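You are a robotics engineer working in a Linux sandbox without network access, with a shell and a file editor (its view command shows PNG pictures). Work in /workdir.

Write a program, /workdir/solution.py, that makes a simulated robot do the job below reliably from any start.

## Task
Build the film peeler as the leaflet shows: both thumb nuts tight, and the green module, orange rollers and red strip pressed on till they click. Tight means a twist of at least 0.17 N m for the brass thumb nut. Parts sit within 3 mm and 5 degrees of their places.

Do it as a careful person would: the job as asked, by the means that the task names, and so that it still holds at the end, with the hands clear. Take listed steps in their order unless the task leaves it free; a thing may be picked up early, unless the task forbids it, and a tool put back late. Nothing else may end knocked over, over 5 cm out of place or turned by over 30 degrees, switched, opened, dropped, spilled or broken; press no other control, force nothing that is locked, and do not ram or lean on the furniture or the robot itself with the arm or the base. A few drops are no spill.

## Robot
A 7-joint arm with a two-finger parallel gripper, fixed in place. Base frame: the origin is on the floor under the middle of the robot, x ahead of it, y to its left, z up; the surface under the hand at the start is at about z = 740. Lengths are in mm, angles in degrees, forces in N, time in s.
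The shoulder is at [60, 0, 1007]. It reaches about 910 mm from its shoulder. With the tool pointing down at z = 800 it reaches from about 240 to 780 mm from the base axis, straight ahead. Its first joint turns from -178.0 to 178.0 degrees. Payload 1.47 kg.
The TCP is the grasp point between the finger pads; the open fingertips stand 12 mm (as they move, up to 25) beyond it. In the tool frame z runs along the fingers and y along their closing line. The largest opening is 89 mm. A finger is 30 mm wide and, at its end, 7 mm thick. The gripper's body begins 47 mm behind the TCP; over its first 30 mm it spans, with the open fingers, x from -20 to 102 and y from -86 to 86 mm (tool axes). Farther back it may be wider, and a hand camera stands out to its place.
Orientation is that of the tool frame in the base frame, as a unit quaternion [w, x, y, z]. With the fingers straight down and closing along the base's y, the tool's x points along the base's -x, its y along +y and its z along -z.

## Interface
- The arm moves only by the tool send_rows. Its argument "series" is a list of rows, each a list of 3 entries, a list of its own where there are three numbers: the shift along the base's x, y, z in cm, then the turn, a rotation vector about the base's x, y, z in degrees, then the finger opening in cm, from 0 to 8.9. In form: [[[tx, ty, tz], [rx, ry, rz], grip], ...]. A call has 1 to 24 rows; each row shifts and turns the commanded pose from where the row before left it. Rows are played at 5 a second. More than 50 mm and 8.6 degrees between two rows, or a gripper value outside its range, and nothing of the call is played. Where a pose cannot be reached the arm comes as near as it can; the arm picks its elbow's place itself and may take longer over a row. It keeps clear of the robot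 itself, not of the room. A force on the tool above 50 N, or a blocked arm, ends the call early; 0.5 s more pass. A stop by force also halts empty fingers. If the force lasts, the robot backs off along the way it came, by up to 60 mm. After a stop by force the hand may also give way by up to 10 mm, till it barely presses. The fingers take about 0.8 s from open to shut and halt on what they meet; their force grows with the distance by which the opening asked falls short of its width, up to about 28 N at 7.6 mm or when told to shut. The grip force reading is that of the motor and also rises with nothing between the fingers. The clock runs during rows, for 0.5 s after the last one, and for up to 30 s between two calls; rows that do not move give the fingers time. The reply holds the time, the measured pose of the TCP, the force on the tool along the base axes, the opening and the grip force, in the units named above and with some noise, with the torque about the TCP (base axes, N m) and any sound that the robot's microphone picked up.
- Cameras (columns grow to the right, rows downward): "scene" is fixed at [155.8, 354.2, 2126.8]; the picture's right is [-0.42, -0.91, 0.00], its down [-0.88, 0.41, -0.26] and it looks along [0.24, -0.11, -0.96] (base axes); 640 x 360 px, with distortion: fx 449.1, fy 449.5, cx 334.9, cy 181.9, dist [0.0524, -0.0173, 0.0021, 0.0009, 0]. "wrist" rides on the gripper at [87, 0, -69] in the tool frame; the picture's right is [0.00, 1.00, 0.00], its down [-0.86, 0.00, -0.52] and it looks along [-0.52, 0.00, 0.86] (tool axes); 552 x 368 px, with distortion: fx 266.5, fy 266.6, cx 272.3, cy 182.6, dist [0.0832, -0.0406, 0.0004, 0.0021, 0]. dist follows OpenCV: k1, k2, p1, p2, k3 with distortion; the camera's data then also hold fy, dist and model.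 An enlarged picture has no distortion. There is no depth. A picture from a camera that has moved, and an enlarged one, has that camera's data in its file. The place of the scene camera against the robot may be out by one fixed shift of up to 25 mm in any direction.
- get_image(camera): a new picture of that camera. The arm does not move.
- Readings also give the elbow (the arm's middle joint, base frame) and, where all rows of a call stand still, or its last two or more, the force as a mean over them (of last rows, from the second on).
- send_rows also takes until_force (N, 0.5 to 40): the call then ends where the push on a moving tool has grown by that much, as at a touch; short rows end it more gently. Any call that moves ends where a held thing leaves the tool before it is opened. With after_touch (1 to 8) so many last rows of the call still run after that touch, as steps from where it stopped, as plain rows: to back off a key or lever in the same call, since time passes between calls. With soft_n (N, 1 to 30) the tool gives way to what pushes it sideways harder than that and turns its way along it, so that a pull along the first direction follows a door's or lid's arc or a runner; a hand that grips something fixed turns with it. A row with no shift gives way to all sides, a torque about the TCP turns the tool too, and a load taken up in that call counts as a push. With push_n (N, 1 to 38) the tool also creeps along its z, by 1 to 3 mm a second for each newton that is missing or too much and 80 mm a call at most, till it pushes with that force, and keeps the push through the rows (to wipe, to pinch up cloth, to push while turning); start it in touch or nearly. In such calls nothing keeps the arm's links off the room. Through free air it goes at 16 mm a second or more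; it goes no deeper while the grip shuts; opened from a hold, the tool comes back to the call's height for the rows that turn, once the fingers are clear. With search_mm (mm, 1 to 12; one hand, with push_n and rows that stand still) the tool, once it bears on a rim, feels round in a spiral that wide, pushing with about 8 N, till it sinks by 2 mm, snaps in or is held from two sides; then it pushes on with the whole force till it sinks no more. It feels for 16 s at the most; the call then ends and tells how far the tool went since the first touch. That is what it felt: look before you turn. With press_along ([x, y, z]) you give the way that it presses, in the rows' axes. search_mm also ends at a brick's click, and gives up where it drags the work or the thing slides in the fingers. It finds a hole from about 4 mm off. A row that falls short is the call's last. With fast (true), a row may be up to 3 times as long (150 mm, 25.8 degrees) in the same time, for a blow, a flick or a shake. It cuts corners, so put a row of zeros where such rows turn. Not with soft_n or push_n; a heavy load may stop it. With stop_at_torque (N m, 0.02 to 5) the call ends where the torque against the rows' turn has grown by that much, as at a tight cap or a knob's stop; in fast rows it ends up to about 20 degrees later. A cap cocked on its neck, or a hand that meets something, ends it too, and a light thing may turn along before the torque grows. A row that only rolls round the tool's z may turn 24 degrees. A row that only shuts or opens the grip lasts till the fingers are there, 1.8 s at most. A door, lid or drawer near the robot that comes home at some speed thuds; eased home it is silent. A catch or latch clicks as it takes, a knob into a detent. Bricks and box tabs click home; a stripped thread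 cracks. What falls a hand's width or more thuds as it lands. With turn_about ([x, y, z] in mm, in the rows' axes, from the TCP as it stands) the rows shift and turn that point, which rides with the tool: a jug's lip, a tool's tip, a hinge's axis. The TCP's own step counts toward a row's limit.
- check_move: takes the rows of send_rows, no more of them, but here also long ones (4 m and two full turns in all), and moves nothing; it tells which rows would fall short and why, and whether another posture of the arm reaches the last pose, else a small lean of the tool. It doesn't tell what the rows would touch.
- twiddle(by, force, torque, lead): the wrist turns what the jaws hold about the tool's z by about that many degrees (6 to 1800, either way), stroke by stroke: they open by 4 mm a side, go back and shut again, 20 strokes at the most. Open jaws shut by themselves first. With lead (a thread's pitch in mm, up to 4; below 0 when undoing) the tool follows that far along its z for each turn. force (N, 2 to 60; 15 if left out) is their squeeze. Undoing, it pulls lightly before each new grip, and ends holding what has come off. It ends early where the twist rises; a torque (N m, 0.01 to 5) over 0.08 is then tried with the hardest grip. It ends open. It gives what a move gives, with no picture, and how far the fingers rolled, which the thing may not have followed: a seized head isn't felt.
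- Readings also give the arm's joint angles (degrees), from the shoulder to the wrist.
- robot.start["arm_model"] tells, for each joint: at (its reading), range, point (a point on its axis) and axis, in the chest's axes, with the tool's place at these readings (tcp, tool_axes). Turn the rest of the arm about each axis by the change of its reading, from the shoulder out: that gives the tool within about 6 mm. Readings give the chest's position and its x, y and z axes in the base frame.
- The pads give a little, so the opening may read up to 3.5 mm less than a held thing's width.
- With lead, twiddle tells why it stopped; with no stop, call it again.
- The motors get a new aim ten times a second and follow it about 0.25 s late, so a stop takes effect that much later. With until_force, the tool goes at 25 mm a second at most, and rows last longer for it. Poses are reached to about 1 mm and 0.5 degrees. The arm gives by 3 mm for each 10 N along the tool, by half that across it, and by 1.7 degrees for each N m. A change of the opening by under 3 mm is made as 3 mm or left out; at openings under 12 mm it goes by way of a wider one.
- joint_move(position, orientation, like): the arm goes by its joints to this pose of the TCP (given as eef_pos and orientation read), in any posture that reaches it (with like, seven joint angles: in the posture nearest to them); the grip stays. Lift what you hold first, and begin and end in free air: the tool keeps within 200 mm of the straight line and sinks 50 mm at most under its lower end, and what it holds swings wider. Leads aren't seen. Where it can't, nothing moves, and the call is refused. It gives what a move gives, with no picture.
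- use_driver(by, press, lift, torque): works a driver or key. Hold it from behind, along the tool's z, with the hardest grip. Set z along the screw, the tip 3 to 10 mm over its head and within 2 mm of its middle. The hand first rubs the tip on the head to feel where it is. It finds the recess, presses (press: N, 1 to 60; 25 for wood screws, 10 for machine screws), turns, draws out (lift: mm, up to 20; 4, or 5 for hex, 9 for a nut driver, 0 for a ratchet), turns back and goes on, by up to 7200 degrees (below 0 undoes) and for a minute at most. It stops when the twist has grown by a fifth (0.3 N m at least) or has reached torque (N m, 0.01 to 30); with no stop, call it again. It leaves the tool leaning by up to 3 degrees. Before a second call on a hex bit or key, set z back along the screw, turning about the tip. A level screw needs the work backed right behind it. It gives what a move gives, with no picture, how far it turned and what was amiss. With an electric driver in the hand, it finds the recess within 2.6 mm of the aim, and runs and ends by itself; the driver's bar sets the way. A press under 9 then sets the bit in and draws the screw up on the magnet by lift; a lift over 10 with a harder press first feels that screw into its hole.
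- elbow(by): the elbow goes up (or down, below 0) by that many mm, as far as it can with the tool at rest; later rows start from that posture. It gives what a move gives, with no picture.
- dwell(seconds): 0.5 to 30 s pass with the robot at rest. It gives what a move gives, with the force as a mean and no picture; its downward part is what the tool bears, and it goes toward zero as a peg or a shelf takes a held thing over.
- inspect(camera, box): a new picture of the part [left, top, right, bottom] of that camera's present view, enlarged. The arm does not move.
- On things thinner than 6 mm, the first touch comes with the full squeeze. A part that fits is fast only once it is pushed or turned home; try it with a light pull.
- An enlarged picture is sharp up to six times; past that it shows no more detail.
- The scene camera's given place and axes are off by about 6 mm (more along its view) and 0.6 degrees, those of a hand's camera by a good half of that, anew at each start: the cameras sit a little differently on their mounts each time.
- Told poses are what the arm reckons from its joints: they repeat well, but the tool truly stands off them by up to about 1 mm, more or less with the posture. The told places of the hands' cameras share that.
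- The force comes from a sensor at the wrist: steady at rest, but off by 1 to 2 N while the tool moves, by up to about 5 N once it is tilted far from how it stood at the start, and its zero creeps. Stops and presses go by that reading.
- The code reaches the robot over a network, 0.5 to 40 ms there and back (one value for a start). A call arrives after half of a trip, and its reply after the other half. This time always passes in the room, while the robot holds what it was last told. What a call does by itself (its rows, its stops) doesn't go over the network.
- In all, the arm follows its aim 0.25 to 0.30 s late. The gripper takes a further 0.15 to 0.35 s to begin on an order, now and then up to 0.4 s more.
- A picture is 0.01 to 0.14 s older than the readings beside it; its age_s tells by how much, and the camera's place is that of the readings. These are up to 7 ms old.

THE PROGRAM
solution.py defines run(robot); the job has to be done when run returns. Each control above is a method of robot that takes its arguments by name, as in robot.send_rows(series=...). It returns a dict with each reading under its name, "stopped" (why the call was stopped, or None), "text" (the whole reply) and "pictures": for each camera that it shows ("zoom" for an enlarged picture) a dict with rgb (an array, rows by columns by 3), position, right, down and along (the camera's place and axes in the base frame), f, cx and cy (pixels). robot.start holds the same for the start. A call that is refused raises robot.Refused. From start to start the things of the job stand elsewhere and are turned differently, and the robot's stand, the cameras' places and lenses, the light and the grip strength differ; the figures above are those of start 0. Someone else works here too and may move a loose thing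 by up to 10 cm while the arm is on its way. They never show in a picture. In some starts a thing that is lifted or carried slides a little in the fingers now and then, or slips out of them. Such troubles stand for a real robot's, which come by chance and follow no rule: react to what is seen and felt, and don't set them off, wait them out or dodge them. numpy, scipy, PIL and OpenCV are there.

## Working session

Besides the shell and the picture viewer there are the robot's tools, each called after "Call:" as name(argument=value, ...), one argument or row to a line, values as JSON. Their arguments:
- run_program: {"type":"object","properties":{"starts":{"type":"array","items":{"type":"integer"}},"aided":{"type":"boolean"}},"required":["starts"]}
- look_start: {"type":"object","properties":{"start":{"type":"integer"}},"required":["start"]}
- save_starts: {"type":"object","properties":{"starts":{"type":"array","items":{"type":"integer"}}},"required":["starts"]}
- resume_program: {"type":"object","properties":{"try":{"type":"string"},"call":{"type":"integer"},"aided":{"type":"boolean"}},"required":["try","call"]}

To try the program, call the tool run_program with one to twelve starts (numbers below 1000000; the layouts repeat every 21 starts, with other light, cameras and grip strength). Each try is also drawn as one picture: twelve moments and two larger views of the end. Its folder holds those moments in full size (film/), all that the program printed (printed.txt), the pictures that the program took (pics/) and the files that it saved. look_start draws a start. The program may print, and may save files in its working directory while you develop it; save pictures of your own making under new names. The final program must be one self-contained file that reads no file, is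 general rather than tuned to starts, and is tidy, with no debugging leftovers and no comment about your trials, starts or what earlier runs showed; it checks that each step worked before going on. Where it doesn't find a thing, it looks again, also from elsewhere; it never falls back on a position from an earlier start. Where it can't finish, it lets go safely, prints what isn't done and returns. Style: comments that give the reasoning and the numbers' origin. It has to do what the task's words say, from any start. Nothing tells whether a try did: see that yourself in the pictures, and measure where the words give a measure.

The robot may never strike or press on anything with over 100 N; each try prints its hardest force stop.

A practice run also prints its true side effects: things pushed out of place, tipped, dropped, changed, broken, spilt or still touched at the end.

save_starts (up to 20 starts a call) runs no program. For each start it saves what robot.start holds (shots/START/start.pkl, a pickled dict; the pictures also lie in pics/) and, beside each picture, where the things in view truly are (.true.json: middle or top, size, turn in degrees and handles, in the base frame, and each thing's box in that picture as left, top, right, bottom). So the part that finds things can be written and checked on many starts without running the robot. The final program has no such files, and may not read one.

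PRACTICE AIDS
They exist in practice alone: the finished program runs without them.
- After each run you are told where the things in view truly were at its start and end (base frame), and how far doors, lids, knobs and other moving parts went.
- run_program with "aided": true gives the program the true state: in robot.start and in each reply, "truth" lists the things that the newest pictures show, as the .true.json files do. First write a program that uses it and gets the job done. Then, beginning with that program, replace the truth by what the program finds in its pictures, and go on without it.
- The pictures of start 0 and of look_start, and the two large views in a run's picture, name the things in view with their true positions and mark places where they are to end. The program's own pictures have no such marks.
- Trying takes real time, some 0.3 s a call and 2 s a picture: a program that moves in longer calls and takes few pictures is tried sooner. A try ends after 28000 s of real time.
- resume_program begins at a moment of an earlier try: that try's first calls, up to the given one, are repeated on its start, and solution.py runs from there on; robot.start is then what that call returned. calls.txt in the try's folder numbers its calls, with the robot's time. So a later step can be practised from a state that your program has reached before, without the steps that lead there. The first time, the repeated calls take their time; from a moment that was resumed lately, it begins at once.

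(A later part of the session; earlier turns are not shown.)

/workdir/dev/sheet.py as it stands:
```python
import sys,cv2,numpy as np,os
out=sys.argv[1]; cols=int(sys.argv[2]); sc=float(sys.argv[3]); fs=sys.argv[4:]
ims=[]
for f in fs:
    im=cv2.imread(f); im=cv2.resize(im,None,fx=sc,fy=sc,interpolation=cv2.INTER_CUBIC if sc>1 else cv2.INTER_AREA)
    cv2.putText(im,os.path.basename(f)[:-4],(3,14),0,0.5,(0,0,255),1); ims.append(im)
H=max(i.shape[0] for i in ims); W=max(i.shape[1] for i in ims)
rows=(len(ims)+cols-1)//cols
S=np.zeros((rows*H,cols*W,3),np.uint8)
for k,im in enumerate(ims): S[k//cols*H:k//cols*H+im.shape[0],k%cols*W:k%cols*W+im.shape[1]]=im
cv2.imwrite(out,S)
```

Call:
run_program(
  starts=[22,23,25,30,33,35,36,37,39,40,48,59],
)

```text
start 22: the program ran to its end; ended at 1025 s after 409 calls; force stops 0; side effects: none; picture: runs/016_start22/film.png
truly, at the start (base frame, mm): servo frame middle [686.0, 520.0, 752.0], turned -177.0 degrees; clamp bar middle [368.0, 546.0, 744.0], turned -100.0 degrees; blue servo middle [787.0, -66.0, 757.0], turned -128.0 degrees; black pinch roller middle [653.0, 271.0, 750.0], turned 74.0 degrees; blue servo middle [525.0, -27.0, 757.0], turned -178.0 degrees; black pinch roller middle [585.0, 15.0, 750.0], turned -32.0 degrees; blue servo middle [511.0, -171.0, 757.0], turned 168.0 degrees; black pinch roller middle [633.0, -41.0, 750.0], turned 58.0 degrees; blue servo middle [522.0, -79.0, 757.0], turned -69.0 degrees; black pinch roller middle [299.0, -31.0, 750.0], turned 60.0 degrees; brass thumb nut middle [617.0, 385.0, 747.0], turned 27.0 degrees; brass thumb nut middle [596.0, 616.0, 747.0], turned 59.0 degrees; orange drive roller middle [583.0, -114.0, 750.0], turned -94.0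 degrees; orange drive roller middle [398.0, 87.0, 750.0], turned -70.0 degrees; orange drive roller middle [469.0, -145.0, 750.0], turned 73.0 degrees; orange drive roller middle [660.0, 53.0, 750.0], turned 31.0 degrees
truly, at the end (base frame, mm): servo frame middle [520.0, 220.0, 768.0], turned -90.0 degrees; clamp bar middle [509.0, 220.0, 784.0], turned -90.0 degrees; blue servo middle [520.0, 165.0, 773.0], turned -90.0 degrees; black pinch roller middle [552.0, 275.0, 795.0], turned 50.0 degrees; blue servo middle [520.0, 275.0, 773.0], turned -90.0 degrees; black pinch roller middle [552.0, 239.0, 795.0], turned -33.0 degrees; blue servo middle [520.0, 202.0, 773.0], turned -90.0 degrees; black pinch roller middle [552.0, 202.0, 795.0], turned 68.0 degrees; blue servo middle [520.0, 238.0, 773.0], turned -90.0 degrees; black pinch roller middle [551.0, 165.0, 795.0], turned 64.0 degrees; brass thumb nut middle [509.0, 310.0, 795.0], turned -68.0 degrees; brass thumb nut middle [509.0, 130.0, 795.0], turned 6.0 degrees; orange drive roller middle [528.0, 202.0, 795.0], turned -79.0 degrees; orange drive roller middle [528.0, 275.0, 795.0], turned -83.0 degrees; orange drive roller middle [528.0, 165.0, 795.0], turned 94.0 degrees; orange drive roller middle [528.0, 238.0, 795.0], turned 27.0 degrees
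Setback: the arm was stopped in row 5: the held thing left the tool.
The film peeler is built.

start 23: the program ran to its end; ended at 1074 s after 450 calls; force stops 0; side effects: none; picture: runs/016_start23/film.png
truly, at the start (base frame, mm): servo frame middle [339.0, 451.0, 752.0], turned -19.0 degrees; clamp bar middle [707.0, 496.0, 744.0], turned -91.0 degrees; blue servo middle [403.0, 302.0, 757.0], turned -85.0 degrees; black pinch roller middle [443.0, 65.0, 750.0], turned 144.0 degrees; blue servo middle [505.0, 20.0, 757.0], turned -117.0 degrees; black pinch roller middle [637.0, -67.0, 750.0], turned 85.0 degrees; blue servo middle [581.0, -112.0, 757.0], turned -68.0 degrees; black pinch roller middle [359.0, -87.0, 750.0], turned 109.0 degrees; blue servo middle [787.0, -35.0, 757.0], turned 128.0 degrees; black pinch roller middle [738.0, -124.0, 750.0], turned -87.0 degrees; brass thumb nut middle [588.0, 589.0, 747.0], turned -8.0 degrees; brass thumb nut middle [587.0, 418.0, 747.0], turned 84.0 degrees; orange drive roller middle [489.0, -127.0, 750.0], turned 26.0 degrees; orange drive roller middle [431.0, -42.0, 750.0], turned 131.0 degrees; orange drive roller middle [442.0, 167.0, 750.0], turned 47.0 degrees; orange drive roller middle [613.0, -185.0, 750.0], turned 4.0 degrees
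truly, at the end (base frame, mm): servo frame middle [520.0, 220.0, 768.0], turned -90.0 degrees; clamp bar middle [509.0, 220.0, 784.0], turned -90.0 degrees; blue servo middle [520.0, 275.0, 773.0], turned -89.0 degrees; black pinch roller middle [552.0, 275.0, 795.0], turned 135.0 degrees; blue servo middle [520.0, 239.0, 773.0], turned -90.0 degrees; black pinch roller middle [552.0, 238.0, 795.0], turned 88.0 degrees; blue servo middle [520.0, 201.0, 773.0], turned -90.0 degrees; black pinch roller middle [552.0, 202.0, 795.0], turned 127.0 degrees; blue servo middle [520.0, 165.0, 773.0], turned -89.0 degrees; black pinch roller middle [552.0, 165.0, 795.0], turned -72.0 degrees; brass thumb nut middle [509.0, 130.0, 795.0], turned -96.0 degrees; brass thumb nut middle [510.0, 310.0, 795.0], turned -12.0 degrees; orange drive roller middle [528.0, 201.0, 795.0], turned 48.0 degrees; orange drive roller middle [528.0, 239.0, 795.0], turned 139.0 degrees; orange drive roller middle [528.0, 275.0, 795.0], turned 27.0 degrees; orange drive roller middle [528.0, 165.0, 795.0], turned 26.0 degrees
Setback: the arm was stopped in row 8: the held thing left the tool.
Setback: the fingers shut to 15.2 mm at the clamp bar.
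Setback: the fingers shut to 0.0 mm at the thumb nut.
The film peeler is built.

start 25: the program ran to its end; ended at 1047 s after 446 calls; force stops 0; side effects: none; picture: runs/016_start25/film.png
truly, at the start (base frame, mm): servo frame middle [507.0, 416.0, 752.0], turned 82.0 degrees; clamp bar middle [772.0, 468.0, 744.0], turned -25.0 degrees; blue servo middle [583.0, -178.0, 757.0], turned -109.0 degrees; black pinch roller middle [428.0, -161.0, 750.0], turned 94.0 degrees; blue servo middle [607.0, 10.0, 757.0], turned -78.0 degrees; black pinch roller middle [776.0, -187.0, 750.0], turned 16.0 degrees; blue servo middle [469.0, 7.0, 757.0], turned 179.0 degrees; black pinch roller middle [479.0, 104.0, 750.0], turned 173.0 degrees; blue servo middle [698.0, -123.0, 757.0], turned -149.0 degrees; black pinch roller middle [691.0, -181.0, 750.0], turned 28.0 degrees; brass thumb nut middle [622.0, 576.0, 747.0], turned 80.0 degrees; brass thumb nut middle [470.0, 209.0, 747.0], turned 109.0 degrees; orange drive roller middle [698.0, 16.0, 750.0], turned 159.0 degrees; orange drive roller middle [581.0, -103.0, 750.0], turned -101.0 degrees; orange drive roller middle [886.0, -86.0, 750.0], turned 180.0 degrees; orange drive roller middle [769.0, -80.0, 750.0], turned -163.0 degrees
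truly, at the end (base frame, mm): servo frame middle [570.0, 170.0, 768.0], turned -90.0 degrees; clamp bar middle [560.0, 170.0, 784.0], turned 90.0 degrees; blue servo middle [570.0, 115.0, 773.0], turned -91.0 degrees; black pinch roller middle [602.0, 152.0, 795.0], turned 111.0 degrees; blue servo middle [570.0, 226.0, 773.0], turned -90.0 degrees; black pinch roller middle [602.0, 115.0, 795.0], turned 43.0 degrees; blue servo middle [570.0, 189.0, 773.0], turned -91.0 degrees; black pinch roller middle [602.0, 225.0, 795.0], turned 161.0 degrees; blue servo middle [571.0, 152.0, 773.0], turned -90.0 degrees; black pinch roller middle [602.0, 189.0, 795.0], turned 42.0 degrees; brass thumb nut middle [560.0, 80.0, 795.0], turned 46.0 degrees; brass thumb nut middle [560.0, 260.0, 795.0], turned 19.0 degrees; orange drive roller middle [578.0, 226.0, 795.0], turned 107.0 degrees; orange drive roller middle [578.0, 189.0, 795.0], turned -97.0 degrees; orange drive roller middle [578.0, 115.0, 795.0], turned -166.0 degrees; orange drive roller middle [579.0, 152.0, 795.0], turned -163.0 degrees
Setback: the arm was stopped in row 12: the held thing left the tool.
Setback: the arm fell short.
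Setback: the fingers shut to 0.0 mm at the orange roller.
The film peeler is built.

start 30: the program ran to its end; ended at 1103 s after 434 calls; force stops 0; side effects: none; picture: runs/016_start30/film.png
truly, at the start (base frame, mm): servo frame middle [597.0, 496.0, 752.0], turned 105.0 degrees; clamp bar middle [705.0, 431.0, 744.0], turned -88.0 degrees; blue servo middle [566.0, -16.0, 757.0], turned -139.0 degrees; black pinch roller middle [423.0, 242.0, 750.0], turned -35.0 degrees; blue servo middle [624.0, -91.0, 757.0], turned 23.0 degrees; black pinch roller middle [507.0, 75.0, 750.0], turned 18.0 degrees; blue servo middle [533.0, -63.0, 757.0], turned 82.0 degrees; black pinch roller middle [696.0, 38.0, 750.0], turned -45.0 degrees; blue servo middle [743.0, -94.0, 757.0], turned 10.0 degrees; black pinch roller middle [460.0, -89.0, 750.0], turned 46.0 degrees; brass thumb nut middle [708.0, 568.0, 747.0], turned 119.0 degrees; brass thumb nut middle [441.0, 525.0, 747.0], turned -35.0 degrees; orange drive roller middle [621.0, 73.0, 750.0], turned 94.0 degrees; orange drive roller middle [670.0, -117.0, 750.0], turned -1.0 degrees; orange drive roller middle [792.0, 56.0, 750.0], turned -148.0 degrees; orange drive roller middle [569.0, -174.0, 750.0], turned 152.0 degrees
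truly, at the end (base frame, mm): servo frame middle [569.0, 220.0, 768.0], turned -89.0 degrees; clamp bar middle [559.0, 219.0, 784.0], turned -89.0 degrees; blue servo middle [569.0, 275.0, 773.0], turned -89.0 degrees; black pinch roller middle [602.0, 239.0, 795.0], turned -70.0 degrees; blue servo middle [570.0, 238.0, 773.0], turned -89.0 degrees; black pinch roller middle [601.0, 275.0, 795.0], turned 3.0 degrees; blue servo middle [570.0, 165.0, 773.0], turned -90.0 degrees; black pinch roller middle [602.0, 202.0, 795.0], turned -41.0 degrees; blue servo middle [569.0, 201.0, 773.0], turned -89.0 degrees; black pinch roller middle [602.0, 165.0, 795.0], turned 53.0 degrees; brass thumb nut middle [560.0, 130.0, 795.0], turned -11.0 degrees; brass thumb nut middle [558.0, 310.0, 795.0], turned -151.0 degrees; orange drive roller middle [577.0, 275.0, 795.0], turned 95.0 degrees; orange drive roller middle [578.0, 238.0, 795.0], turned 9.0 degrees; orange drive roller middle [578.0, 165.0, 795.0], turned -161.0 degrees; orange drive roller middle [577.0, 201.0, 795.0], turned -109.0 degrees
Setback: the arm was stopped in row 18: the held thing left the tool.
The film peeler is built.

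start 33: the program ran to its end; ended at 983 s after 392 calls; force stops 0; side effects: none; picture: runs/016_start33/film.png
truly, at the start (base frame, mm): servo frame middle [482.0, 319.0, 752.0], turned -9.0 degrees; clamp bar middle [750.0, 389.0, 744.0], turned -3.0 degrees; blue servo middle [804.0, -354.0, 757.0], turned 147.0 degrees; black pinch roller middle [432.0, 59.0, 750.0], turned -19.0 degrees; blue servo middle [750.0, -12.0, 757.0], turned -132.0 degrees; black pinch roller middle [586.0, -155.0, 750.0], turned -142.0 degrees; blue servo middle [440.0, -49.0, 757.0], turned 141.0 degrees; black pinch roller middle [776.0, -269.0, 750.0], turned -21.0 degrees; blue servo middle [675.0, -203.0, 757.0], turned -97.0 degrees; black pinch roller middle [577.0, -229.0, 750.0], turned -77.0 degrees; brass thumb nut middle [735.0, 38.0, 747.0], turned -174.0 degrees; brass thumb nut middle [832.0, 287.0, 747.0], turned 39.0 degrees; orange drive roller middle [501.0, 35.0, 750.0], turned 39.0 degrees; orange drive roller middle [358.0, -268.0, 750.0], turned 96.0 degrees; orange drive roller middle [476.0, -274.0, 750.0], turned -156.0 degrees; orange drive roller middle [654.0, -346.0, 750.0], turned 85.0 degrees
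truly, at the end (base frame, mm): servo frame middle [570.0, 20.0, 768.0], turned -90.0 degrees; clamp bar middle [559.0, 20.0, 784.0], turned 90.0 degrees; blue servo middle [570.0, -35.0, 773.0], turned -90.0 degrees; black pinch roller middle [602.0, 75.0, 795.0], turned -24.0 degrees; blue servo middle [570.0, 76.0, 773.0], turned -90.0 degrees; black pinch roller middle [602.0, 39.0, 795.0], turned -129.0 degrees; blue servo middle [570.0, 39.0, 773.0], turned -90.0 degrees; black pinch roller middle [602.0, -35.0, 795.0], turned -9.0 degrees; blue servo middle [570.0, 2.0, 773.0], turned -90.0 degrees; black pinch roller middle [602.0, 2.0, 795.0], turned -48.0 degrees; brass thumb nut middle [559.0, 110.0, 795.0], turned 173.0 degrees; brass thumb nut middle [560.0, -70.0, 795.0], turned 78.0 degrees; orange drive roller middle [578.0, 76.0, 795.0], turned 29.0 degrees; orange drive roller middle [578.0, -35.0, 795.0], turned 140.0 degrees; orange drive roller middle [578.0, 39.0, 795.0], turned -122.0 degrees; orange drive roller middle [578.0, 2.0, 795.0], turned 81.0 degrees
The film peeler is built.

start 35: the program ran to its end; ended at 1021 s after 414 calls; force stops 0; side effects: none; picture: runs/016_start35/film.png
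truly, at the start (base frame, mm): servo frame middle [446.0, 402.0, 752.0], turned 134.0 degrees; clamp bar middle [667.0, 409.0, 744.0], turned 27.0 degrees; blue servo middle [644.0, 137.0, 757.0], turned 82.0 degrees; black pinch roller middle [645.0, 91.0, 750.0], turned -58.0 degrees; blue servo middle [398.0, 73.0, 757.0], turned 101.0 degrees; black pinch roller middle [615.0, -190.0, 750.0], turned -160.0 degrees; blue servo middle [340.0, -18.0, 757.0], turned 39.0 degrees; black pinch roller middle [642.0, -98.0, 750.0], turned -44.0 degrees; blue servo middle [783.0, -169.0, 757.0], turned -144.0 degrees; black pinch roller middle [437.0, -213.0, 750.0], turned -17.0 degrees; brass thumb nut middle [522.0, 560.0, 747.0], turned -47.0 degrees; brass thumb nut middle [697.0, 240.0, 747.0], turned 154.0 degrees; orange drive roller middle [452.0, -161.0, 750.0], turned 44.0 degrees; orange drive roller middle [549.0, -30.0, 750.0], turned -115.0 degrees; orange drive roller middle [452.0, -99.0, 750.0], turned 143.0 degrees; orange drive roller middle [725.0, -184.0, 750.0], turned 62.0 degrees
truly, at the end (base frame, mm): servo frame middle [520.0, 120.0, 768.0], turned -90.0 degrees; clamp bar middle [508.0, 120.0, 784.0], turned 90.0 degrees; blue servo middle [520.0, 175.0, 773.0], turned -91.0 degrees; black pinch roller middle [552.0, 175.0, 795.0], turned -61.0 degrees; blue servo middle [520.0, 102.0, 773.0], turned -90.0 degrees; black pinch roller middle [552.0, 102.0, 795.0], turned -137.0 degrees; blue servo middle [519.0, 139.0, 773.0], turned -90.0 degrees; black pinch roller middle [552.0, 138.0, 795.0], turned -34.0 degrees; blue servo middle [520.0, 65.0, 773.0], turned -90.0 degrees; black pinch roller middle [552.0, 65.0, 795.0], turned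 12.0 degrees; brass thumb nut middle [509.0, 30.0, 795.0], turned -149.0 degrees; brass thumb nut middle [509.0, 210.0, 795.0], turned 40.0 degrees; orange drive roller middle [528.0, 102.0, 795.0], turned 72.0 degrees; orange drive roller middle [528.0, 175.0, 795.0], turned -105.0 degrees; orange drive roller middle [527.0, 139.0, 795.0], turned 160.0 degrees; orange drive roller middle [528.0, 65.0, 795.0], turned 71.0 degrees
The film peeler is built.

start 36: the program ran to its end; ended at 942 s after 379 calls; force stops 0; side effects: none; picture: runs/016_start36/film.png
truly, at the start (base frame, mm): servo frame middle [470.0, 395.0, 752.0], turned 170.0 degrees; clamp bar middle [447.0, 609.0, 744.0], turned 48.0 degrees; blue servo middle [496.0, -108.0, 757.0], turned 97.0 degrees; black pinch roller middle [429.0, -186.0, 750.0], turned -175.0 degrees; blue servo middle [617.0, 0.0, 757.0], turned -8.0 degrees; black pinch roller middle [566.0, -133.0, 750.0], turned -127.0 degrees; blue servo middle [621.0, -83.0, 757.0], turned -162.0 degrees; black pinch roller middle [642.0, 92.0, 750.0], turned 160.0 degrees; blue servo middle [462.0, 49.0, 757.0], turned -55.0 degrees; black pinch roller middle [718.0, -49.0, 750.0], turned 76.0 degrees; brass thumb nut middle [724.0, 516.0, 747.0], turned 92.0 degrees; brass thumb nut middle [616.0, 444.0, 747.0], turned 68.0 degrees; orange drive roller middle [735.0, -101.0, 750.0], turned -46.0 degrees; orange drive roller middle [357.0, -53.0, 750.0], turned -3.0 degrees; orange drive roller middle [536.0, -40.0, 750.0], turned 142.0 degrees; orange drive roller middle [375.0, 155.0, 750.0], turned -15.0 degrees
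truly, at the end (base frame, mm): servo frame middle [520.0, 220.0, 768.0], turned -90.0 degrees; clamp bar middle [509.0, 220.0, 784.0], turned 90.0 degrees; blue servo middle [520.0, 166.0, 773.0], turned -91.0 degrees; black pinch roller middle [552.0, 166.0, 795.0], turned -169.0 degrees; blue servo middle [519.0, 239.0, 773.0], turned -90.0 degrees; black pinch roller middle [552.0, 202.0, 795.0], turned -116.0 degrees; blue servo middle [519.0, 203.0, 773.0], turned -90.0 degrees; black pinch roller middle [552.0, 276.0, 795.0], turned 145.0 degrees; blue servo middle [519.0, 275.0, 773.0], turned -90.0 degrees; black pinch roller middle [552.0, 239.0, 795.0], turned 97.0 degrees; brass thumb nut middle [509.0, 130.0, 795.0], turned 100.0 degrees; brass thumb nut middle [509.0, 310.0, 795.0], turned -25.0 degrees; orange drive roller middle [528.0, 166.0, 795.0], turned -33.0 degrees; orange drive roller middle [527.0, 202.0, 795.0], turned 2.0 degrees; orange drive roller middle [527.0, 239.0, 795.0], turned 143.0 degrees; orange drive roller middle [527.0, 275.0, 795.0], turned -38.0 degrees
The film peeler is built.

start 37: the program ran to its end; ended at 1035 s after 418 calls; force stops 0; side effects: none; picture: runs/016_start37/film.png
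truly, at the start (base frame, mm): servo frame middle [735.0, 119.0, 752.0], turned 69.0 degrees; clamp bar middle [620.0, 196.0, 744.0], turned 86.0 degrees; blue servo middle [334.0, -378.0, 757.0], turned -178.0 degrees; black pinch roller middle [437.0, -416.0, 750.0], turned 18.0 degrees; blue servo middle [612.0, -384.0, 757.0], turned 138.0 degrees; black pinch roller middle [316.0, -448.0, 750.0], turned 135.0 degrees; blue servo middle [675.0, -385.0, 757.0], turned -136.0 degrees; black pinch roller middle [433.0, -303.0, 750.0], turned -21.0 degrees; blue servo middle [515.0, -510.0, 757.0], turned -103.0 degrees; black pinch roller middle [528.0, -391.0, 750.0], turned -134.0 degrees; brass thumb nut middle [360.0, 77.0, 747.0], turned 63.0 degrees; brass thumb nut middle [442.0, -65.0, 747.0], turned 68.0 degrees; orange drive roller middle [397.0, -546.0, 750.0], turned 56.0 degrees; orange drive roller middle [685.0, -207.0, 750.0], turned -128.0 degrees; orange drive roller middle [563.0, -474.0, 750.0], turned -86.0 degrees; orange drive roller middle [665.0, -467.0, 750.0], turned 170.0 degrees
truly, at the end (base frame, mm): servo frame middle [520.0, -229.0, 768.0], turned -90.0 degrees; clamp bar middle [509.0, -229.0, 784.0], turned 90.0 degrees; blue servo middle [520.0, -248.0, 773.0], turned -90.0 degrees; black pinch roller middle [552.0, -248.0, 795.0], turned 60.0 degrees; blue servo middle [520.0, -174.0, 773.0], turned -90.0 degrees; black pinch roller middle [552.0, -285.0, 795.0], turned -161.0 degrees; blue servo middle [520.0, -284.0, 773.0], turned -90.0 degrees; black pinch roller middle [552.0, -175.0, 795.0], turned 20.0 degrees; blue servo middle [520.0, -211.0, 773.0], turned -90.0 degrees; black pinch roller middle [553.0,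 -211.0, 795.0], turned -90.0 degrees; brass thumb nut middle [510.0, -320.0, 795.0], turned 20.0 degrees; brass thumb nut middle [510.0, -140.0, 795.0], turned 19.0 degrees; orange drive roller middle [528.0, -248.0, 795.0], turned 108.0 degrees; orange drive roller middle [528.0, -174.0, 795.0], turned -109.0 degrees; orange drive roller middle [528.0, -211.0, 795.0], turned -46.0 degrees; orange drive roller middle [528.0, -284.0, 795.0], turned -151.0 degrees
Setback: the arm was stopped in row 6: the held thing left the tool.
Setback: the arm was stopped in row 5: the held thing left the tool.
The film peeler is built.

start 39: the program ran to its end; ended at 910 s after 359 calls; force stops 0; side effects: none; picture: runs/016_start39/film.png
truly, at the start (base frame, mm): servo frame middle [374.0, 421.0, 752.0], turned -100.0 degrees; clamp bar middle [589.0, 421.0, 744.0], turned -65.0 degrees; blue servo middle [575.0, -12.0, 757.0], turned -53.0 degrees; black pinch roller middle [663.0, -172.0, 750.0], turned 63.0 degrees; blue servo middle [616.0, -83.0, 757.0], turned -60.0 degrees; black pinch roller middle [435.0, -102.0, 750.0], turned 144.0 degrees; blue servo middle [783.0, -122.0, 757.0], turned -18.0 degrees; black pinch roller middle [534.0, -104.0, 750.0], turned -106.0 degrees; blue servo middle [711.0, -65.0, 757.0], turned -133.0 degrees; black pinch roller middle [513.0, 7.0, 750.0], turned 161.0 degrees; brass thumb nut middle [452.0, 427.0, 747.0], turned -134.0 degrees; brass thumb nut middle [707.0, 77.0, 747.0], turned 18.0 degrees; orange drive roller middle [512.0, 325.0, 750.0], turned 102.0 degrees; orange drive roller middle [580.0, -158.0, 750.0], turned 42.0 degrees; orange drive roller middle [408.0, -160.0, 750.0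], turned 65.0 degrees; orange drive roller middle [361.0, 115.0, 750.0], turned 134.0 degrees
truly, at the end (base frame, mm): servo frame middle [520.0, 170.0, 768.0], turned -90.0 degrees; clamp bar middle [510.0, 171.0, 784.0], turned -90.0 degrees; blue servo middle [520.0, 226.0, 773.0], turned -90.0 degrees; black pinch roller middle [552.0, 115.0, 795.0], turned 79.0 degrees; blue servo middle [520.0, 189.0, 773.0], turned -90.0 degrees; black pinch roller middle [553.0, 152.0, 795.0], turned 154.0 degrees; blue servo middle [520.0, 115.0, 773.0], turned -90.0 degrees; black pinch roller middle [553.0, 189.0, 795.0], turned -91.0 degrees; blue servo middle [520.0, 152.0, 773.0], turned -90.0 degrees; black pinch roller middle [552.0, 225.0, 795.0], turned 159.0 degrees; brass thumb nut middle [510.0, 81.0, 795.0], turned 153.0 degrees; brass thumb nut middle [510.0, 261.0, 795.0], turned -71.0 degrees; orange drive roller middle [528.0, 226.0, 795.0], turned 72.0 degrees; orange drive roller middle [528.0, 152.0, 795.0], turned 63.0 degrees; orange drive roller middle [528.0, 115.0, 795.0], turned 79.0 degrees; orange drive roller middle [528.0, 189.0, 795.0], turned 110.0 degrees
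The film peeler is built.

start 40: the program ran to its end; ended at 978 s after 388 calls; force stops 0; side effects: none; picture: runs/016_start40/film.png
truly, at the start (base frame, mm): servo frame middle [703.0, 363.0, 752.0], turned -99.0 degrees; clamp bar middle [586.0, 289.0, 744.0], turned -72.0 degrees; blue servo middle [580.0, -261.0, 757.0], turned 168.0 degrees; black pinch roller middle [439.0, -320.0, 750.0], turned -8.0 degrees; blue servo middle [658.0, -12.0, 757.0], turned 175.0 degrees; black pinch roller middle [781.0, -334.0, 750.0], turned 55.0 degrees; blue servo middle [720.0, -260.0, 757.0], turned 91.0 degrees; black pinch roller middle [492.0, -294.0, 750.0], turned -109.0 degrees; blue servo middle [601.0, -427.0, 757.0], turned 123.0 degrees; black pinch roller middle [513.0, -201.0, 750.0], turned -11.0 degrees; brass thumb nut middle [518.0, 216.0, 747.0], turned 87.0 degrees; brass thumb nut middle [657.0, 84.0, 747.0], turned -173.0 degrees; orange drive roller middle [390.0, -229.0, 750.0], turned -168.0 degrees; orange drive roller middle [595.0, -366.0, 750.0], turned 15.0 degrees; orange drive roller middle [377.0, -31.0, 750.0], turned 67.0 degrees; orange drive roller middle [547.0, -433.0, 750.0], turned -83.0 degrees
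truly, at the end (base frame, mm): servo frame middle [519.0, -30.0, 768.0], turned -89.0 degrees; clamp bar middle [508.0, -30.0, 784.0], turned 91.0 degrees; blue servo middle [519.0, -12.0, 773.0], turned -90.0 degrees; black pinch roller middle [551.0, -49.0, 795.0], turned 32.0 degrees; blue servo middle [518.0, 25.0, 773.0], turned -89.0 degrees; black pinch roller middle [551.0, -85.0, 795.0], turned 87.0 degrees; blue servo middle [519.0, -49.0, 773.0], turned -89.0 degrees; black pinch roller middle [551.0, -12.0, 795.0], turned -73.0 degrees; blue servo middle [519.0, -85.0, 773.0], turned -89.0 degrees; black pinch roller middle [550.0, 25.0, 795.0], turned 19.0 degrees; brass thumb nut middle [509.0, -120.0, 795.0], turned 36.0 degrees; brass thumb nut middle [507.0, 60.0, 795.0], turned 131.0 degrees; orange drive roller middle [527.0, -12.0, 795.0], turned -134.0 degrees; orange drive roller middle [527.0, -49.0, 795.0], turned 46.0 degrees; orange drive roller middle [526.0, 25.0, 795.0], turned 75.0 degrees; orange drive roller middle [527.0, -85.0, 795.0], turned -38.0 degrees
The film peeler is built.

start 48: the program ran to its end; ended at 962 s after 387 calls; force stops 0; side effects: none; picture: runs/016_start48/film.png
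truly, at the start (base frame, mm): servo frame middle [515.0, 527.0, 752.0], turned -88.0 degrees; clamp bar middle [591.0, 659.0, 744.0], turned 89.0 degrees; blue servo middle [415.0, 3.0, 757.0], turned -111.0 degrees; black pinch roller middle [535.0, -117.0, 750.0], turned -50.0 degrees; blue servo middle [399.0, 204.0, 757.0], turned 167.0 degrees; black pinch roller middle [580.0, 16.0, 750.0], turned -110.0 degrees; blue servo middle [394.0, 119.0, 757.0], turned 64.0 degrees; black pinch roller middle [689.0, -55.0, 750.0], turned 96.0 degrees; blue servo middle [636.0, 107.0, 757.0], turned -111.0 degrees; black pinch roller middle [481.0, 19.0, 750.0], turned 164.0 degrees; brass thumb nut middle [366.0, 499.0, 747.0], turned 76.0 degrees; brass thumb nut middle [323.0, 444.0, 747.0], turned 101.0 degrees; orange drive roller middle [470.0, 93.0, 750.0], turned -50.0 degrees; orange drive roller middle [521.0, 120.0, 750.0], turned -172.0 degrees; orange drive roller middle [621.0, -42.0, 750.0], turned -93.0 degrees; orange drive roller middle [758.0, -110.0, 750.0], turned 129.0 degrees
truly, at the end (base frame, mm): servo frame middle [520.0, 270.0, 768.0], turned -90.0 degrees; clamp bar middle [510.0, 270.0, 784.0], turned 90.0 degrees; blue servo middle [520.0, 215.0, 773.0], turned -90.0 degrees; black pinch roller middle [552.0, 215.0, 795.0], turned -101.0 degrees; blue servo middle [520.0, 289.0, 773.0], turned -90.0 degrees; black pinch roller middle [552.0, 325.0, 795.0], turned -105.0 degrees; blue servo middle [520.0, 325.0, 773.0], turned -91.0 degrees; black pinch roller middle [552.0, 252.0, 795.0], turned 101.0 degrees; blue servo middle [520.0, 252.0, 773.0], turned -90.0 degrees; black pinch roller middle [552.0, 288.0, 795.0], turned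 161.0 degrees; brass thumb nut middle [509.0, 180.0, 795.0], turned -14.0 degrees; brass thumb nut middle [510.0, 360.0, 795.0], turned -15.0 degrees; orange drive roller middle [528.0, 289.0, 795.0], turned -63.0 degrees; orange drive roller middle [528.0, 325.0, 795.0], turned 141.0 degrees; orange drive roller middle [528.0, 252.0, 795.0], turned -83.0 degrees; orange drive roller middle [528.0, 215.0, 795.0], turned 112.0 degrees
The film peeler is built.

start 59: the program ran to its end; ended at 1007 s after 393 calls; force stops 0; side effects: none; picture: runs/016_start59/film.png
truly, at the start (base frame, mm): servo frame middle [579.0, 572.0, 752.0], turned 82.0 degrees; clamp bar middle [685.0, 431.0, 744.0], turned 91.0 degrees; blue servo middle [760.0, 191.0, 757.0], turned -163.0 degrees; black pinch roller middle [601.0, -12.0, 750.0], turned 168.0 degrees; blue servo middle [668.0, -9.0, 757.0], turned 47.0 degrees; black pinch roller middle [745.0, -71.0, 750.0], turned -33.0 degrees; blue servo middle [607.0, -75.0, 757.0], turned -84.0 degrees; black pinch roller middle [496.0, -38.0, 750.0], turned 21.0 degrees; blue servo middle [354.0, 163.0, 757.0], turned -165.0 degrees; black pinch roller middle [648.0, -126.0, 750.0], turned 174.0 degrees; brass thumb nut middle [673.0, 612.0, 747.0], turned -116.0 degrees; brass thumb nut middle [482.0, 437.0, 747.0], turned -7.0 degrees; orange drive roller middle [679.0, 43.0, 750.0], turned 71.0 degrees; orange drive roller middle [739.0, 79.0, 750.0], turned -90.0 degrees; orange drive roller middle [759.0, 24.0, 750.0], turned 21.0 degrees; orange drive roller middle [582.0, 57.0, 750.0], turned -79.0 degrees
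truly, at the end (base frame, mm): servo frame middle [570.0, 220.0, 768.0], turned -90.0 degrees; clamp bar middle [560.0, 220.0, 784.0], turned 90.0 degrees; blue servo middle [571.0, 165.0, 773.0], turned -90.0 degrees; black pinch roller middle [603.0, 275.0, 795.0], turned 172.0 degrees; blue servo middle [571.0, 202.0, 773.0], turned -91.0 degrees; black pinch roller middle [603.0, 202.0, 795.0], turned -21.0 degrees; blue servo middle [570.0, 238.0, 773.0], turned -90.0 degrees; black pinch roller middle [603.0, 238.0, 795.0], turned 26.0 degrees; blue servo middle [570.0, 275.0, 773.0], turned -90.0 degrees; black pinch roller middle [603.0, 165.0, 795.0], turned -179.0 degrees; brass thumb nut middle [560.0, 130.0, 795.0], turned 91.0 degrees; brass thumb nut middle [560.0, 310.0, 795.0], turned -109.0 degrees; orange drive roller middle [578.0, 238.0, 795.0], turned 69.0 degrees; orange drive roller middle [579.0, 201.0, 795.0], turned -96.0 degrees; orange drive roller middle [579.0, 165.0, 795.0], turned 37.0 degrees; orange drive roller middle [578.0, 275.0, 795.0], turned -83.0 degrees
The film peeler is built.
```

```bash
cd /workdir && cp -r src dev/src_v6; grep -l "leant" runs/016*/log.txt; grep -h -o "\['[^]]*\]" runs/016*/log.txt | sed 's/[-0-9.]\+/N/g' | cut -c1-170 | sort | uniq -c | sort -rn | head -20; grep -c snap runs/016*/log.txt | tr '\n' ' '; echo; grep -n "SEARCH\|look_round\|Setback\|UNTWIST" runs/016_start*/log.txt | cut -c10-150
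```

```text
    100 ['fingers rolled: N', 'strokes: N']
     49 ['heard: snap']
     45 ['the tool went since the first touch: [N, N, N]
     12 ['bar(N,N,N yN lN sN)', 'frame(N,N,N yN lN sN)', 'module(N,N,N yN lN sN)', 'roller(N,N,N yN lN sN)', 'roller(N,N,N yN lN sN)', 'roller(N,N,N yN lN sN)', 'roller(N,N,N yN 
      1 ['out of reach, approached as far as the arm can: row N (row N: joint N at its end (N is at the shoulder); short by N mm and N degrees)']
      1 ['bar(N,N,N yN lN sN)', 'roller(N,N,N yN lN sN)', 'roller(N,N,N yN lN sN)', 'roller(N,N,N yN lN sN)', 'roller(N,N,N yN lN sN)', 'roller(N,N,N yN lN sN)', 'roller(N,N,N yN
runs/016_start22/log.txt:6 runs/016_start23/log.txt:6 runs/016_start25/log.txt:6 runs/016_start30/log.txt:6 runs/016_start33/log.txt:6 runs/016_start35/log.txt:6 runs/016_start36/log.txt:6 runs/016_start37/log.txt:6 runs/016_start39/log.txt:6 runs/016_start40/log.txt:6 runs/016_start48/log.txt:6 runs/016_start59/log.txt:6 
start22/log.txt:107:UNTWIST 
start22/log.txt:215:P Setback: the arm was stopped in row 5: the held thing left the tool.
start22/log.txt:219:SEARCH servo(513,-166,776 y170 l0 s1.00)
start22/log.txt:233:look_round -> servo(510,-171,740 y168 l0 s0.84) cpu5
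start23/log.txt:241:P Setback: the arm was stopped in row 8: the held thing left the tool.
start23/log.txt:245:SEARCH servo(717,-26,760 y132 l0 s1.00)
start23/log.txt:259:look_round -> servo(724,-39,750 y-23 l90 s0.68) cpu5
start23/log.txt:278:UNTWIST 
start23/log.txt:323:P Setback: the fingers shut to 15.2 mm at the clamp bar.
start23/log.txt:324:SEARCH bar(707,496,741 y89 l0 s0.79)
start23/log.txt:338:look_round -> bar(709,500,741 y-104 l0 s0.92) cpu5
start23/log.txt:427:P Setback: the fingers shut to 0.0 mm at the thumb nut.
start23/log.txt:428:SEARCH nut(588,590,741 y50 l0 s0.66)
start23/log.txt:442:look_round -> nut(680,556,742 y-113 l14 s0.70) cpu4
start25/log.txt:360:P Setback: the arm was stopped in row 12: the held thing left the tool.
start25/log.txt:364:SEARCH nut(564,383,760 y-51 l0 s1.00)
start25/log.txt:378:look_round -> nut(545,444,740 y144 l0 s0.77) cpu4
start25/log.txt:413:P Setback: the arm fell short.
start25/log.txt:415:UNTWIST 
start25/log.txt:568:P Setback: the fingers shut to 0.0 mm at the orange roller.
start25/log.txt:569:SEARCH roller(698,16,740 y178 l0 s0.86)
start25/log.txt:583:look_round -> roller(611,34,740 y79 l0 s0.86) cpu6
start30/log.txt:272:P Setback: the arm was stopped in row 18: the held thing left the tool.
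start30/log.txt:276:SEARCH servo(541,44,775 y-168 l0 s1.00)
start30/log.txt:290:look_round -> servo(526,12,741 y168 l0 s0.80) cpu5
start33/log.txt:303:UNTWIST 
start33/log.txt:355:UNTWIST 
start36/log.txt:361:UNTWIST 
start37/log.txt:317:P Setback: the arm was stopped in row 6: the held thing left the tool.
start37/log.txt:321:SEARCH nut(476,-99,803 y-96 l0 s1.00)
start37/log.txt:335:look_round -> nut(448,-70,740 y128 l0 s0.88) cpu4
start37/log.txt:671:P Setback: the arm was stopped in row 5: the held thing left the tool.
start37/log.txt:675:SEARCH strip(414,-185,761 y81 l0 s1.00)
start37/log.txt:689:look_round -> strip(399,-178,740 y81 l0 s0.99) cpu7
start48/log.txt:264:SEARCH bar(590,660,740 y89 l0 s0.89)
start48/log.txt:278:look_round -> bar(591,660,740 y-91 l0 s0.91) cpu4
start48/log.txt:280:UNTWIST 
```

```bash
cd /workdir && sed -n 308,345p runs/016_start23/log.txt | grep -v "get_image\|inspect" | cut -c1-190; echo ....; sed -n 379,425p runs/016_start25/log.txt | grep -v "get_image\|inspect" | cut -c1-260; echo ....; sed -n 256,296p runs/016_start48/log.txt | grep -v "get_image\|inspect"| cut -c1-190
```

```text
  fit servo [ 0.18  0.87  0.35  0.14 -0.04  0.93] score 0.89 n100 l0
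choose -> bar(707,496,741 y89 l0 s0.99) FETCH w13.6 at0 op33 tilt40 roll32 end40 left0 cost9.5 cpu0
 #183 send18 t309  [683.5, 431.8, 847.2] F [0.1, -0.1, 0.2] g 32.8 j [4, 55, 37, 81, -2, 22, -48]  
  fit clamp bar [-0.26  0.06  0.    0.    0.    0.13] score 0.79 n242 l0
approach -> ok cpu0
TAKE bar(707,496,741 y89 l0 s0.79) FETCH w13.6 at0 op33 tilt40 roll32 end40 left0 cost9.0
 #186 send3 t311  [699.1, 473.6, 793.8] F [0.0, 0.1, 0.4] g 32.8 j [13, 67, 34, 65, -3, 23, -47]  
 #187 send8 t313 {'until_force': 3} [706.8, 490.3, 770.1] F [0.4, -0.1, 0.4] g 32.8 j [17, 74, 33, 56, -4, 26, -47]  
 #188 send2 t315  [707.1, 490.6, 772.2] F [0.9, 0.1, 3.2] g 15.2 j [17, 73, 33, 56, -4, 25, -48]  
 #189 send2 t316  [706.0, 490.6, 770.2] F [0.1, 0.2, 0.1] g 32.8 j [17, 73, 33, 56, -4, 25, -47]  
 #190 send4 t318  [695.7, 463.3, 804.9] F [-0.3, -0.2, 0.4] g 32.8 j [11, 64, 34, 70, -3, 22, -47]  
P Setback: the fingers shut to 15.2 mm at the clamp bar.
SEARCH bar(707,496,741 y89 l0 s0.79)
 #191 send7 t319  [695.9, 463.7, 919.0] F [0.2, 0.1, 0.4] g 32.8 j [10, 53, 35, 69, -2, 32, -43]  
 #192 send15 t324  [611.8, 483.2, 980.4] F [0.5, -0.9, 0.7] g 88.8 j [78, 38, -42, 90, -10, 25, 51]  
LOOK_ROUND [705.91 494.31 750.7 ]
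 #194 send3 t325  [615.3, 482.0, 959.3] F [0.4, -1.1, 0.7] g 88.8 j [77, 40, -42, 90, -10, 23, 52]  
 #197 send9 t328  [648.5, 449.9, 967.1] F [0.2, -0.4, 0.6] g 88.8 j [39, 31, -1, 93, 2, 16, -1]  
 #200 send9 t330  [671.7, 409.1, 958.9] F [0.0, 0.0, 0.2] g 88.8 j [0, 39, 38, 90, 15, 24, -55]  
look_round -> bar(709,500,741 y-104 l0 s0.92) cpu5
choose -> bar(709,500,741 y-104 l0 s0.92) FETCH w13.6 at28 op24 tilt30 roll40 end30 left0 cost7.6 cpu0
 #203 send9 t338  [690.0, 424.3, 857.6] F [0.6, 0.3, 0.2] g 23.6 j [13, 55, 26, 66, 2, 42, -52]  
  fit clamp bar [ 4.57  0.22  0.   -0.    0.   -0.02] score 0.98 n364 l0
approach -> ok cpu0
TAKE bar(708,496,741 y-104 l0 s0.98) FETCH w13.6 at28 op24 tilt30 roll40 end30 left0 cost6.9
....
choose -> nut(545,444,740 y144 l0 s0.77) FIT w24.4 at0 op34 tilt0 roll-4 end0 left0 cost0.1 cpu0
 #223 send17 t516  [544.7, 444.6, 868.0] F [0.3, 0.3, 0.3] g 33.6 j [31, 44, 18, 71, -14, 67, 10]  
  fit thumb nut [-0.01  0.15  0.    0.    0.    0.01] score 0.68 n56 l0
approach -> ok cpu0
TAKE nut(545,444,740 y144 l0 s0.68) FIT w24.4 at0 op34 tilt0 roll-4 end0 left0 cost0.0
 #226 send3 t518  [545.2, 444.1, 797.5] F [0.7, 0.3, 0.3] g 33.6 j [31, 49, 17, 75, -15, 58, 11]  
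 #227 send8 t520 {'until_force': 3} [544.8, 443.8, 768.1] F [0.3, 0.0, 0.5] g 33.6 j [31, 52, 16, 75, -16, 55, 12]  
 #228 send2 t521  [544.9, 443.9, 768.4] F [0.4, 0.2, 1.0] g 24.8 j [31, 52, 16, 75, -16, 55, 12]  
INSERT thumb nut
 #229 send24 t527  [560.6, 85.5, 849.1] F [0.4, 0.4, -0.2] g 24.8 j [3, 16, 7, 118, -2, 46, 11]  
 #230 send3 t528  [558.9, 79.8, 838.1] F [0.3, 0.2, 0.0] g 24.8 j [3, 16, 6, 119, -2, 45, 10]  
  fit thumb nut [ 0.44 -0.01  0.48  0.    0.    0.  ] score 0.82 n49 l0
  fit thumb nut [ 0.43 -0.1   2.39  0.    0.    0.  ] score 0.86 n49 l0
  fit thumb nut [ 0.36 -0.1  -1.61  0.    0.    0.  ] score 0.25 n51 l0
  fit base [-0.06  0.69  0.57 -0.   -0.    0.18] score 0.89 n160 l0
N    sight [ 0.44 -0.1   0.39] 1.0 [-0.06  0.69  0.57] 1.0
 #233 send2 t529  [559.6, 80.6, 831.0] F [0.2, 0.1, -0.1] g 24.8 j [3, 17, 6, 119, -2, 44, 11]  
 #234 send23 t531 {'until_force': 3} [560.0, 80.3, 822.0] F [0.8, 0.0, 0.4] g 24.8 j [3, 18, 6, 119, -3, 43, 11] STOP row 9: touch 
N    at 5.72
 #235 twid t595 {'by': 1800, 'force': 15, 'torque': 0.24, 'lead': 1.0} [559.4, 80.5, 819.3] F [0.6, -0.2, 0.4] g 37.5 j [46, 24, -38, 118, 20, 45, 176]  ['fingers rolled: 1080.0', 'strokes: 7']
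 #236 twid t657 {'by': 1800, 'force': 15, 'torque': 0.24, 'lead': 1.0} [559.4, 79.9, 817.1] F [0.7, 0.0, 0.4] g 37.5 j [45, 24, -38, 119, 21, 44, 175]  ['fingers rolled: 900.0', 'strokes: 6']
 #237 twid t684 {'by': 1800, 'force': 15, 'torque': 0.24, 'lead': 1.0} [559.2, 79.8, 816.5] F [0.7, 0.0, 0.3] g 36.8 j [37, 22, -29, 119, 16, 43, 145] STOP the twist at the wrist rose to the torque asked for ['fingers rolled: 140.0', 'strokes: 3']
 #238 twid t703 {'by': 90, 'force': 15, 'torque': 0.24, 'lead': 1.0} [559.3, 80.1, 816.4] F [0.3, 0.0, 0.2] g 37.5 j [47, 24, -40, 119, 22, 44, 173] STOP the twist at the wrist rose to the torque asked for ['fingers rolled: 21.0', 'strokes: 2']
 #239 send2 t704  [559.3, 80.1, 816.4] F [0.3, -0.2, 0.3] g 37.5 j [47, 24, -40, 119, 22, 44, 173]  
 #240 send4 t705  [559.5, 79.7, 861.2] F [0.3, -0.3, -0.2] g 37.5 j [51, 20, -45, 117, 18, 50, 175]  
  fit thumb nut [-0.52 -0.33  0.11 -0.88 -0.35 -0.  ] score 0.95 n57 l0
choose -> roller(479,105,740 y68 l0 s0.95) FIT w15 at0 op22 tilt0 roll-6 end0 left0 cost0.1 cpu0
 #243 send24 t709  [544.0, 86.9, 861.5] F [0.7, 0.1, 0.2] g 21.6 j [76, 94, -107, 114, 87, 108, 175]  ['out of reach, approached as far as the arm can: row 12 (row 12: joint 7 at its end (1 is at the shoulder); short by 2.0 mm and 5.0 degrees)']
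P Setback: the arm fell short.
choose -> roller(479,105,740 y68 l0 s0.95) FIT w15 at0 op22 tilt0 roll-6 end0 left0 cost0.1 cpu0
UNTWIST 
 #244 send6 t710  [543.3, 85.5, 964.2] F [0.6, -0.1, 0.3] g 21.6 j [71, 86, -117, 106, 78, 115, 175]  
 #245 join t715  [502.6, 78.4, 999.3] F [0.6, 0.0, 0.3] g 21.6 j [10, -5, 0, 117, 0, 68, 0]  
 #246 send11 t717  [479.0, 104.9, 877.2] F [0.5, 0.1, 0.4] g 21.6 j [12, 0, 2, 133, 0, 47, 6]  
  fit pinch roller [-0.12  0.29  0.    0.    0.    0.  ] score 0.91 n108 l0
  fit pinch roller [-0.12  0.19  0.    0.   -0.    0.01] score 0.68 n81 l180
approach -> ok cpu1
TAKE roller(479,104,740 y101 l0 s0.91) FIT w15 at0 op22 tilt0 roll-3 end0 left0 cost0.1
 #249 send3 t719  [480.0, 104.8, 807.3] F [0.5, 0.0, 0.2] g 21.6 j [12, 9, 2, 136, -1, 36, 4]  
....
  fit servo [-0.32  1.09  0.59  0.22  0.37 -0.1 ] score 0.87 n113 l0
choose -> bar(590,660,740 y89 l0 s0.89) FETCH w13.6 at0 op33 tilt40 roll18 end40 left0 cost9.3 cpu0
 #149 send19 t240  [565.4, 595.7, 846.1] F [0.1, 0.0, 0.2] g 32.8 j [19, 60, 40, 77, -37, 18, -5]  
  fit clamp bar [-0.08 -0.51  0.    0.    0.    0.02] score 0.46 n249 l0
approach -> AGAIN lost=bar(590,660,740 y89 l0 s0.89) cpu0
SEARCH bar(590,660,740 y89 l0 s0.89)
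 #152 send4 t241  [565.6, 595.3, 918.2] F [0.2, 0.1, 0.4] g 32.8 j [17, 54, 44, 76, -33, 25, -7]  
 #153 send12 t245  [499.9, 623.5, 979.7] F [0.3, 0.2, 0.3] g 88.4 j [58, 38, 2, 77, -48, 38, 70]  
LOOK_ROUND [589.67 663.65 749.77]
 #155 send3 t246  [504.1, 629.6, 958.6] F [0.2, 0.1, 0.3] g 88.4 j [58, 41, 1, 75, -49, 36, 72]  
 #158 send9 t249  [544.0, 605.4, 965.9] F [0.2, 0.0, 0.3] g 88.4 j [31, 41, 27, 80, -33, 25, 20]  
 #161 send9 t251  [575.6, 571.8, 958.3] F [0.2, 0.2, 0.1] g 88.4 j [6, 56, 57, 77, -25, 30, -31]  
look_round -> bar(591,660,740 y-91 l0 s0.91) cpu4
choose -> bar(591,660,740 y-91 l0 s0.91) FETCH w13.6 at0 op33 tilt40 roll18 end40 left0 cost9.3 cpu0
UNTWIST 
 #164 send1 t257  [575.5, 572.0, 966.9] F [-0.3, 0.0, 0.4] g 32.5 j [6, 56, 57, 77, -24, 31, -31]  
 #165 join t258  [361.1, 333.6, 999.9] F [-0.2, 0.5, 0.6] g 32.5 j [40, -5, 8, 117, 1, 68, 0]  
 #166 send18 t263  [567.0, 595.4, 845.8] F [0.0, -0.2, 0.2] g 32.5 j [31, 53, 23, 79, 1, 14, -30]  
  fit clamp bar [-0.06 -0.33  0.   -0.    0.   -0.01] score 0.49 n253 l0
approach -> ok cpu0
TAKE bar(591,660,740 y-91 l0 s0.49) FETCH w13.6 at0 op33 tilt40 roll18 end40 left0 cost9.0
 #169 send3 t264  [582.2, 637.6, 792.7] F [-0.1, -0.1, 0.4] g 32.5 j [38, 69, 20, 58, -1, 18, -29]  
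 #170 send8 t266 {'until_force': 3} [589.3, 655.1, 770.0] F [0.1, -0.2, 0.3] g 32.5 j [42, 78, 19, 43, -1, 24, -29]  
 #171 send2 t268  [590.0, 655.2, 771.0] F [0.5, 0.3, 2.8] g 13.9 j [41, 78, 19, 43, -1, 24, -29]  
SET_DOWN ('bar(460,541,740 y-56 l0 s1.00)', 70)
 #172 send15 t271  [462.6, 536.8, 781.0] F [-0.2, 0.0, -0.3] g 13.9 j [8, 64, 50, 83, -6, 43, -84]  
 #173 send15 t274 {'until_force': 3} [462.8, 536.5, 770.7] F [-0.4, -0.3, 0.6] g 13.9 j [8, 65, 50, 83, -6, 42, -84] STOP row 12: touch 
 #174 send8 t276 {'until_force': 5} [462.8, 536.4, 770.7] F [-0.5, -0.3, 0.8] g 13.9 j [8, 65, 50, 83, -6, 42, -84] STOP row 4: touch 
 #175 send2 t277  [462.8, 536.4, 770.8] F [-0.3, -0.1, 0.5] g 37.1 j [8, 65, 50, 83, -6, 42, -84]  
```

```bash
cd /workdir && ls runs/016_start48 | grep "fit_01[56].*jpg"; python3 dev/sheet.py pics/s.png 2 1 runs/016_start48/fit_0151_bar.jpg runs/016_start48/fit_0168_bar.jpg; grep -h -A1 "twid.*'by': 90" runs/01[56]*/log.txt | grep twid | sed 's/.* j \[\([^]]*\)\].*/\1/' | awk -F, '{print $3,$7}' | sort -k2 -n | tr '\n' ';'
```

```text
fit_0151_bar.jpg
fit_0168_bar.jpg
 17  -64; 5  -40; -1  -33; 7  -16; 6  -12; 15  -11; 6  -7; 8  -7; 11  -5; 4  2; -7  5; -26  6; 5  6; -9  7; 9  9; 7  10; -8  14; -11  15; 7  23; 3  24; -14  25; -7  26; 2  26; 2  26; 4  29; -8  30; 8  31; -6  33; -7  37; -31  39; 4  39; -17  40; -6  40; -9  40; 0  40; 4  40; -2  44; 0  46; 2  46; -38  103; -30  106; -23  108; -19  112; -34  119; -40  122; -42  149; -49  158; -40  173;
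```

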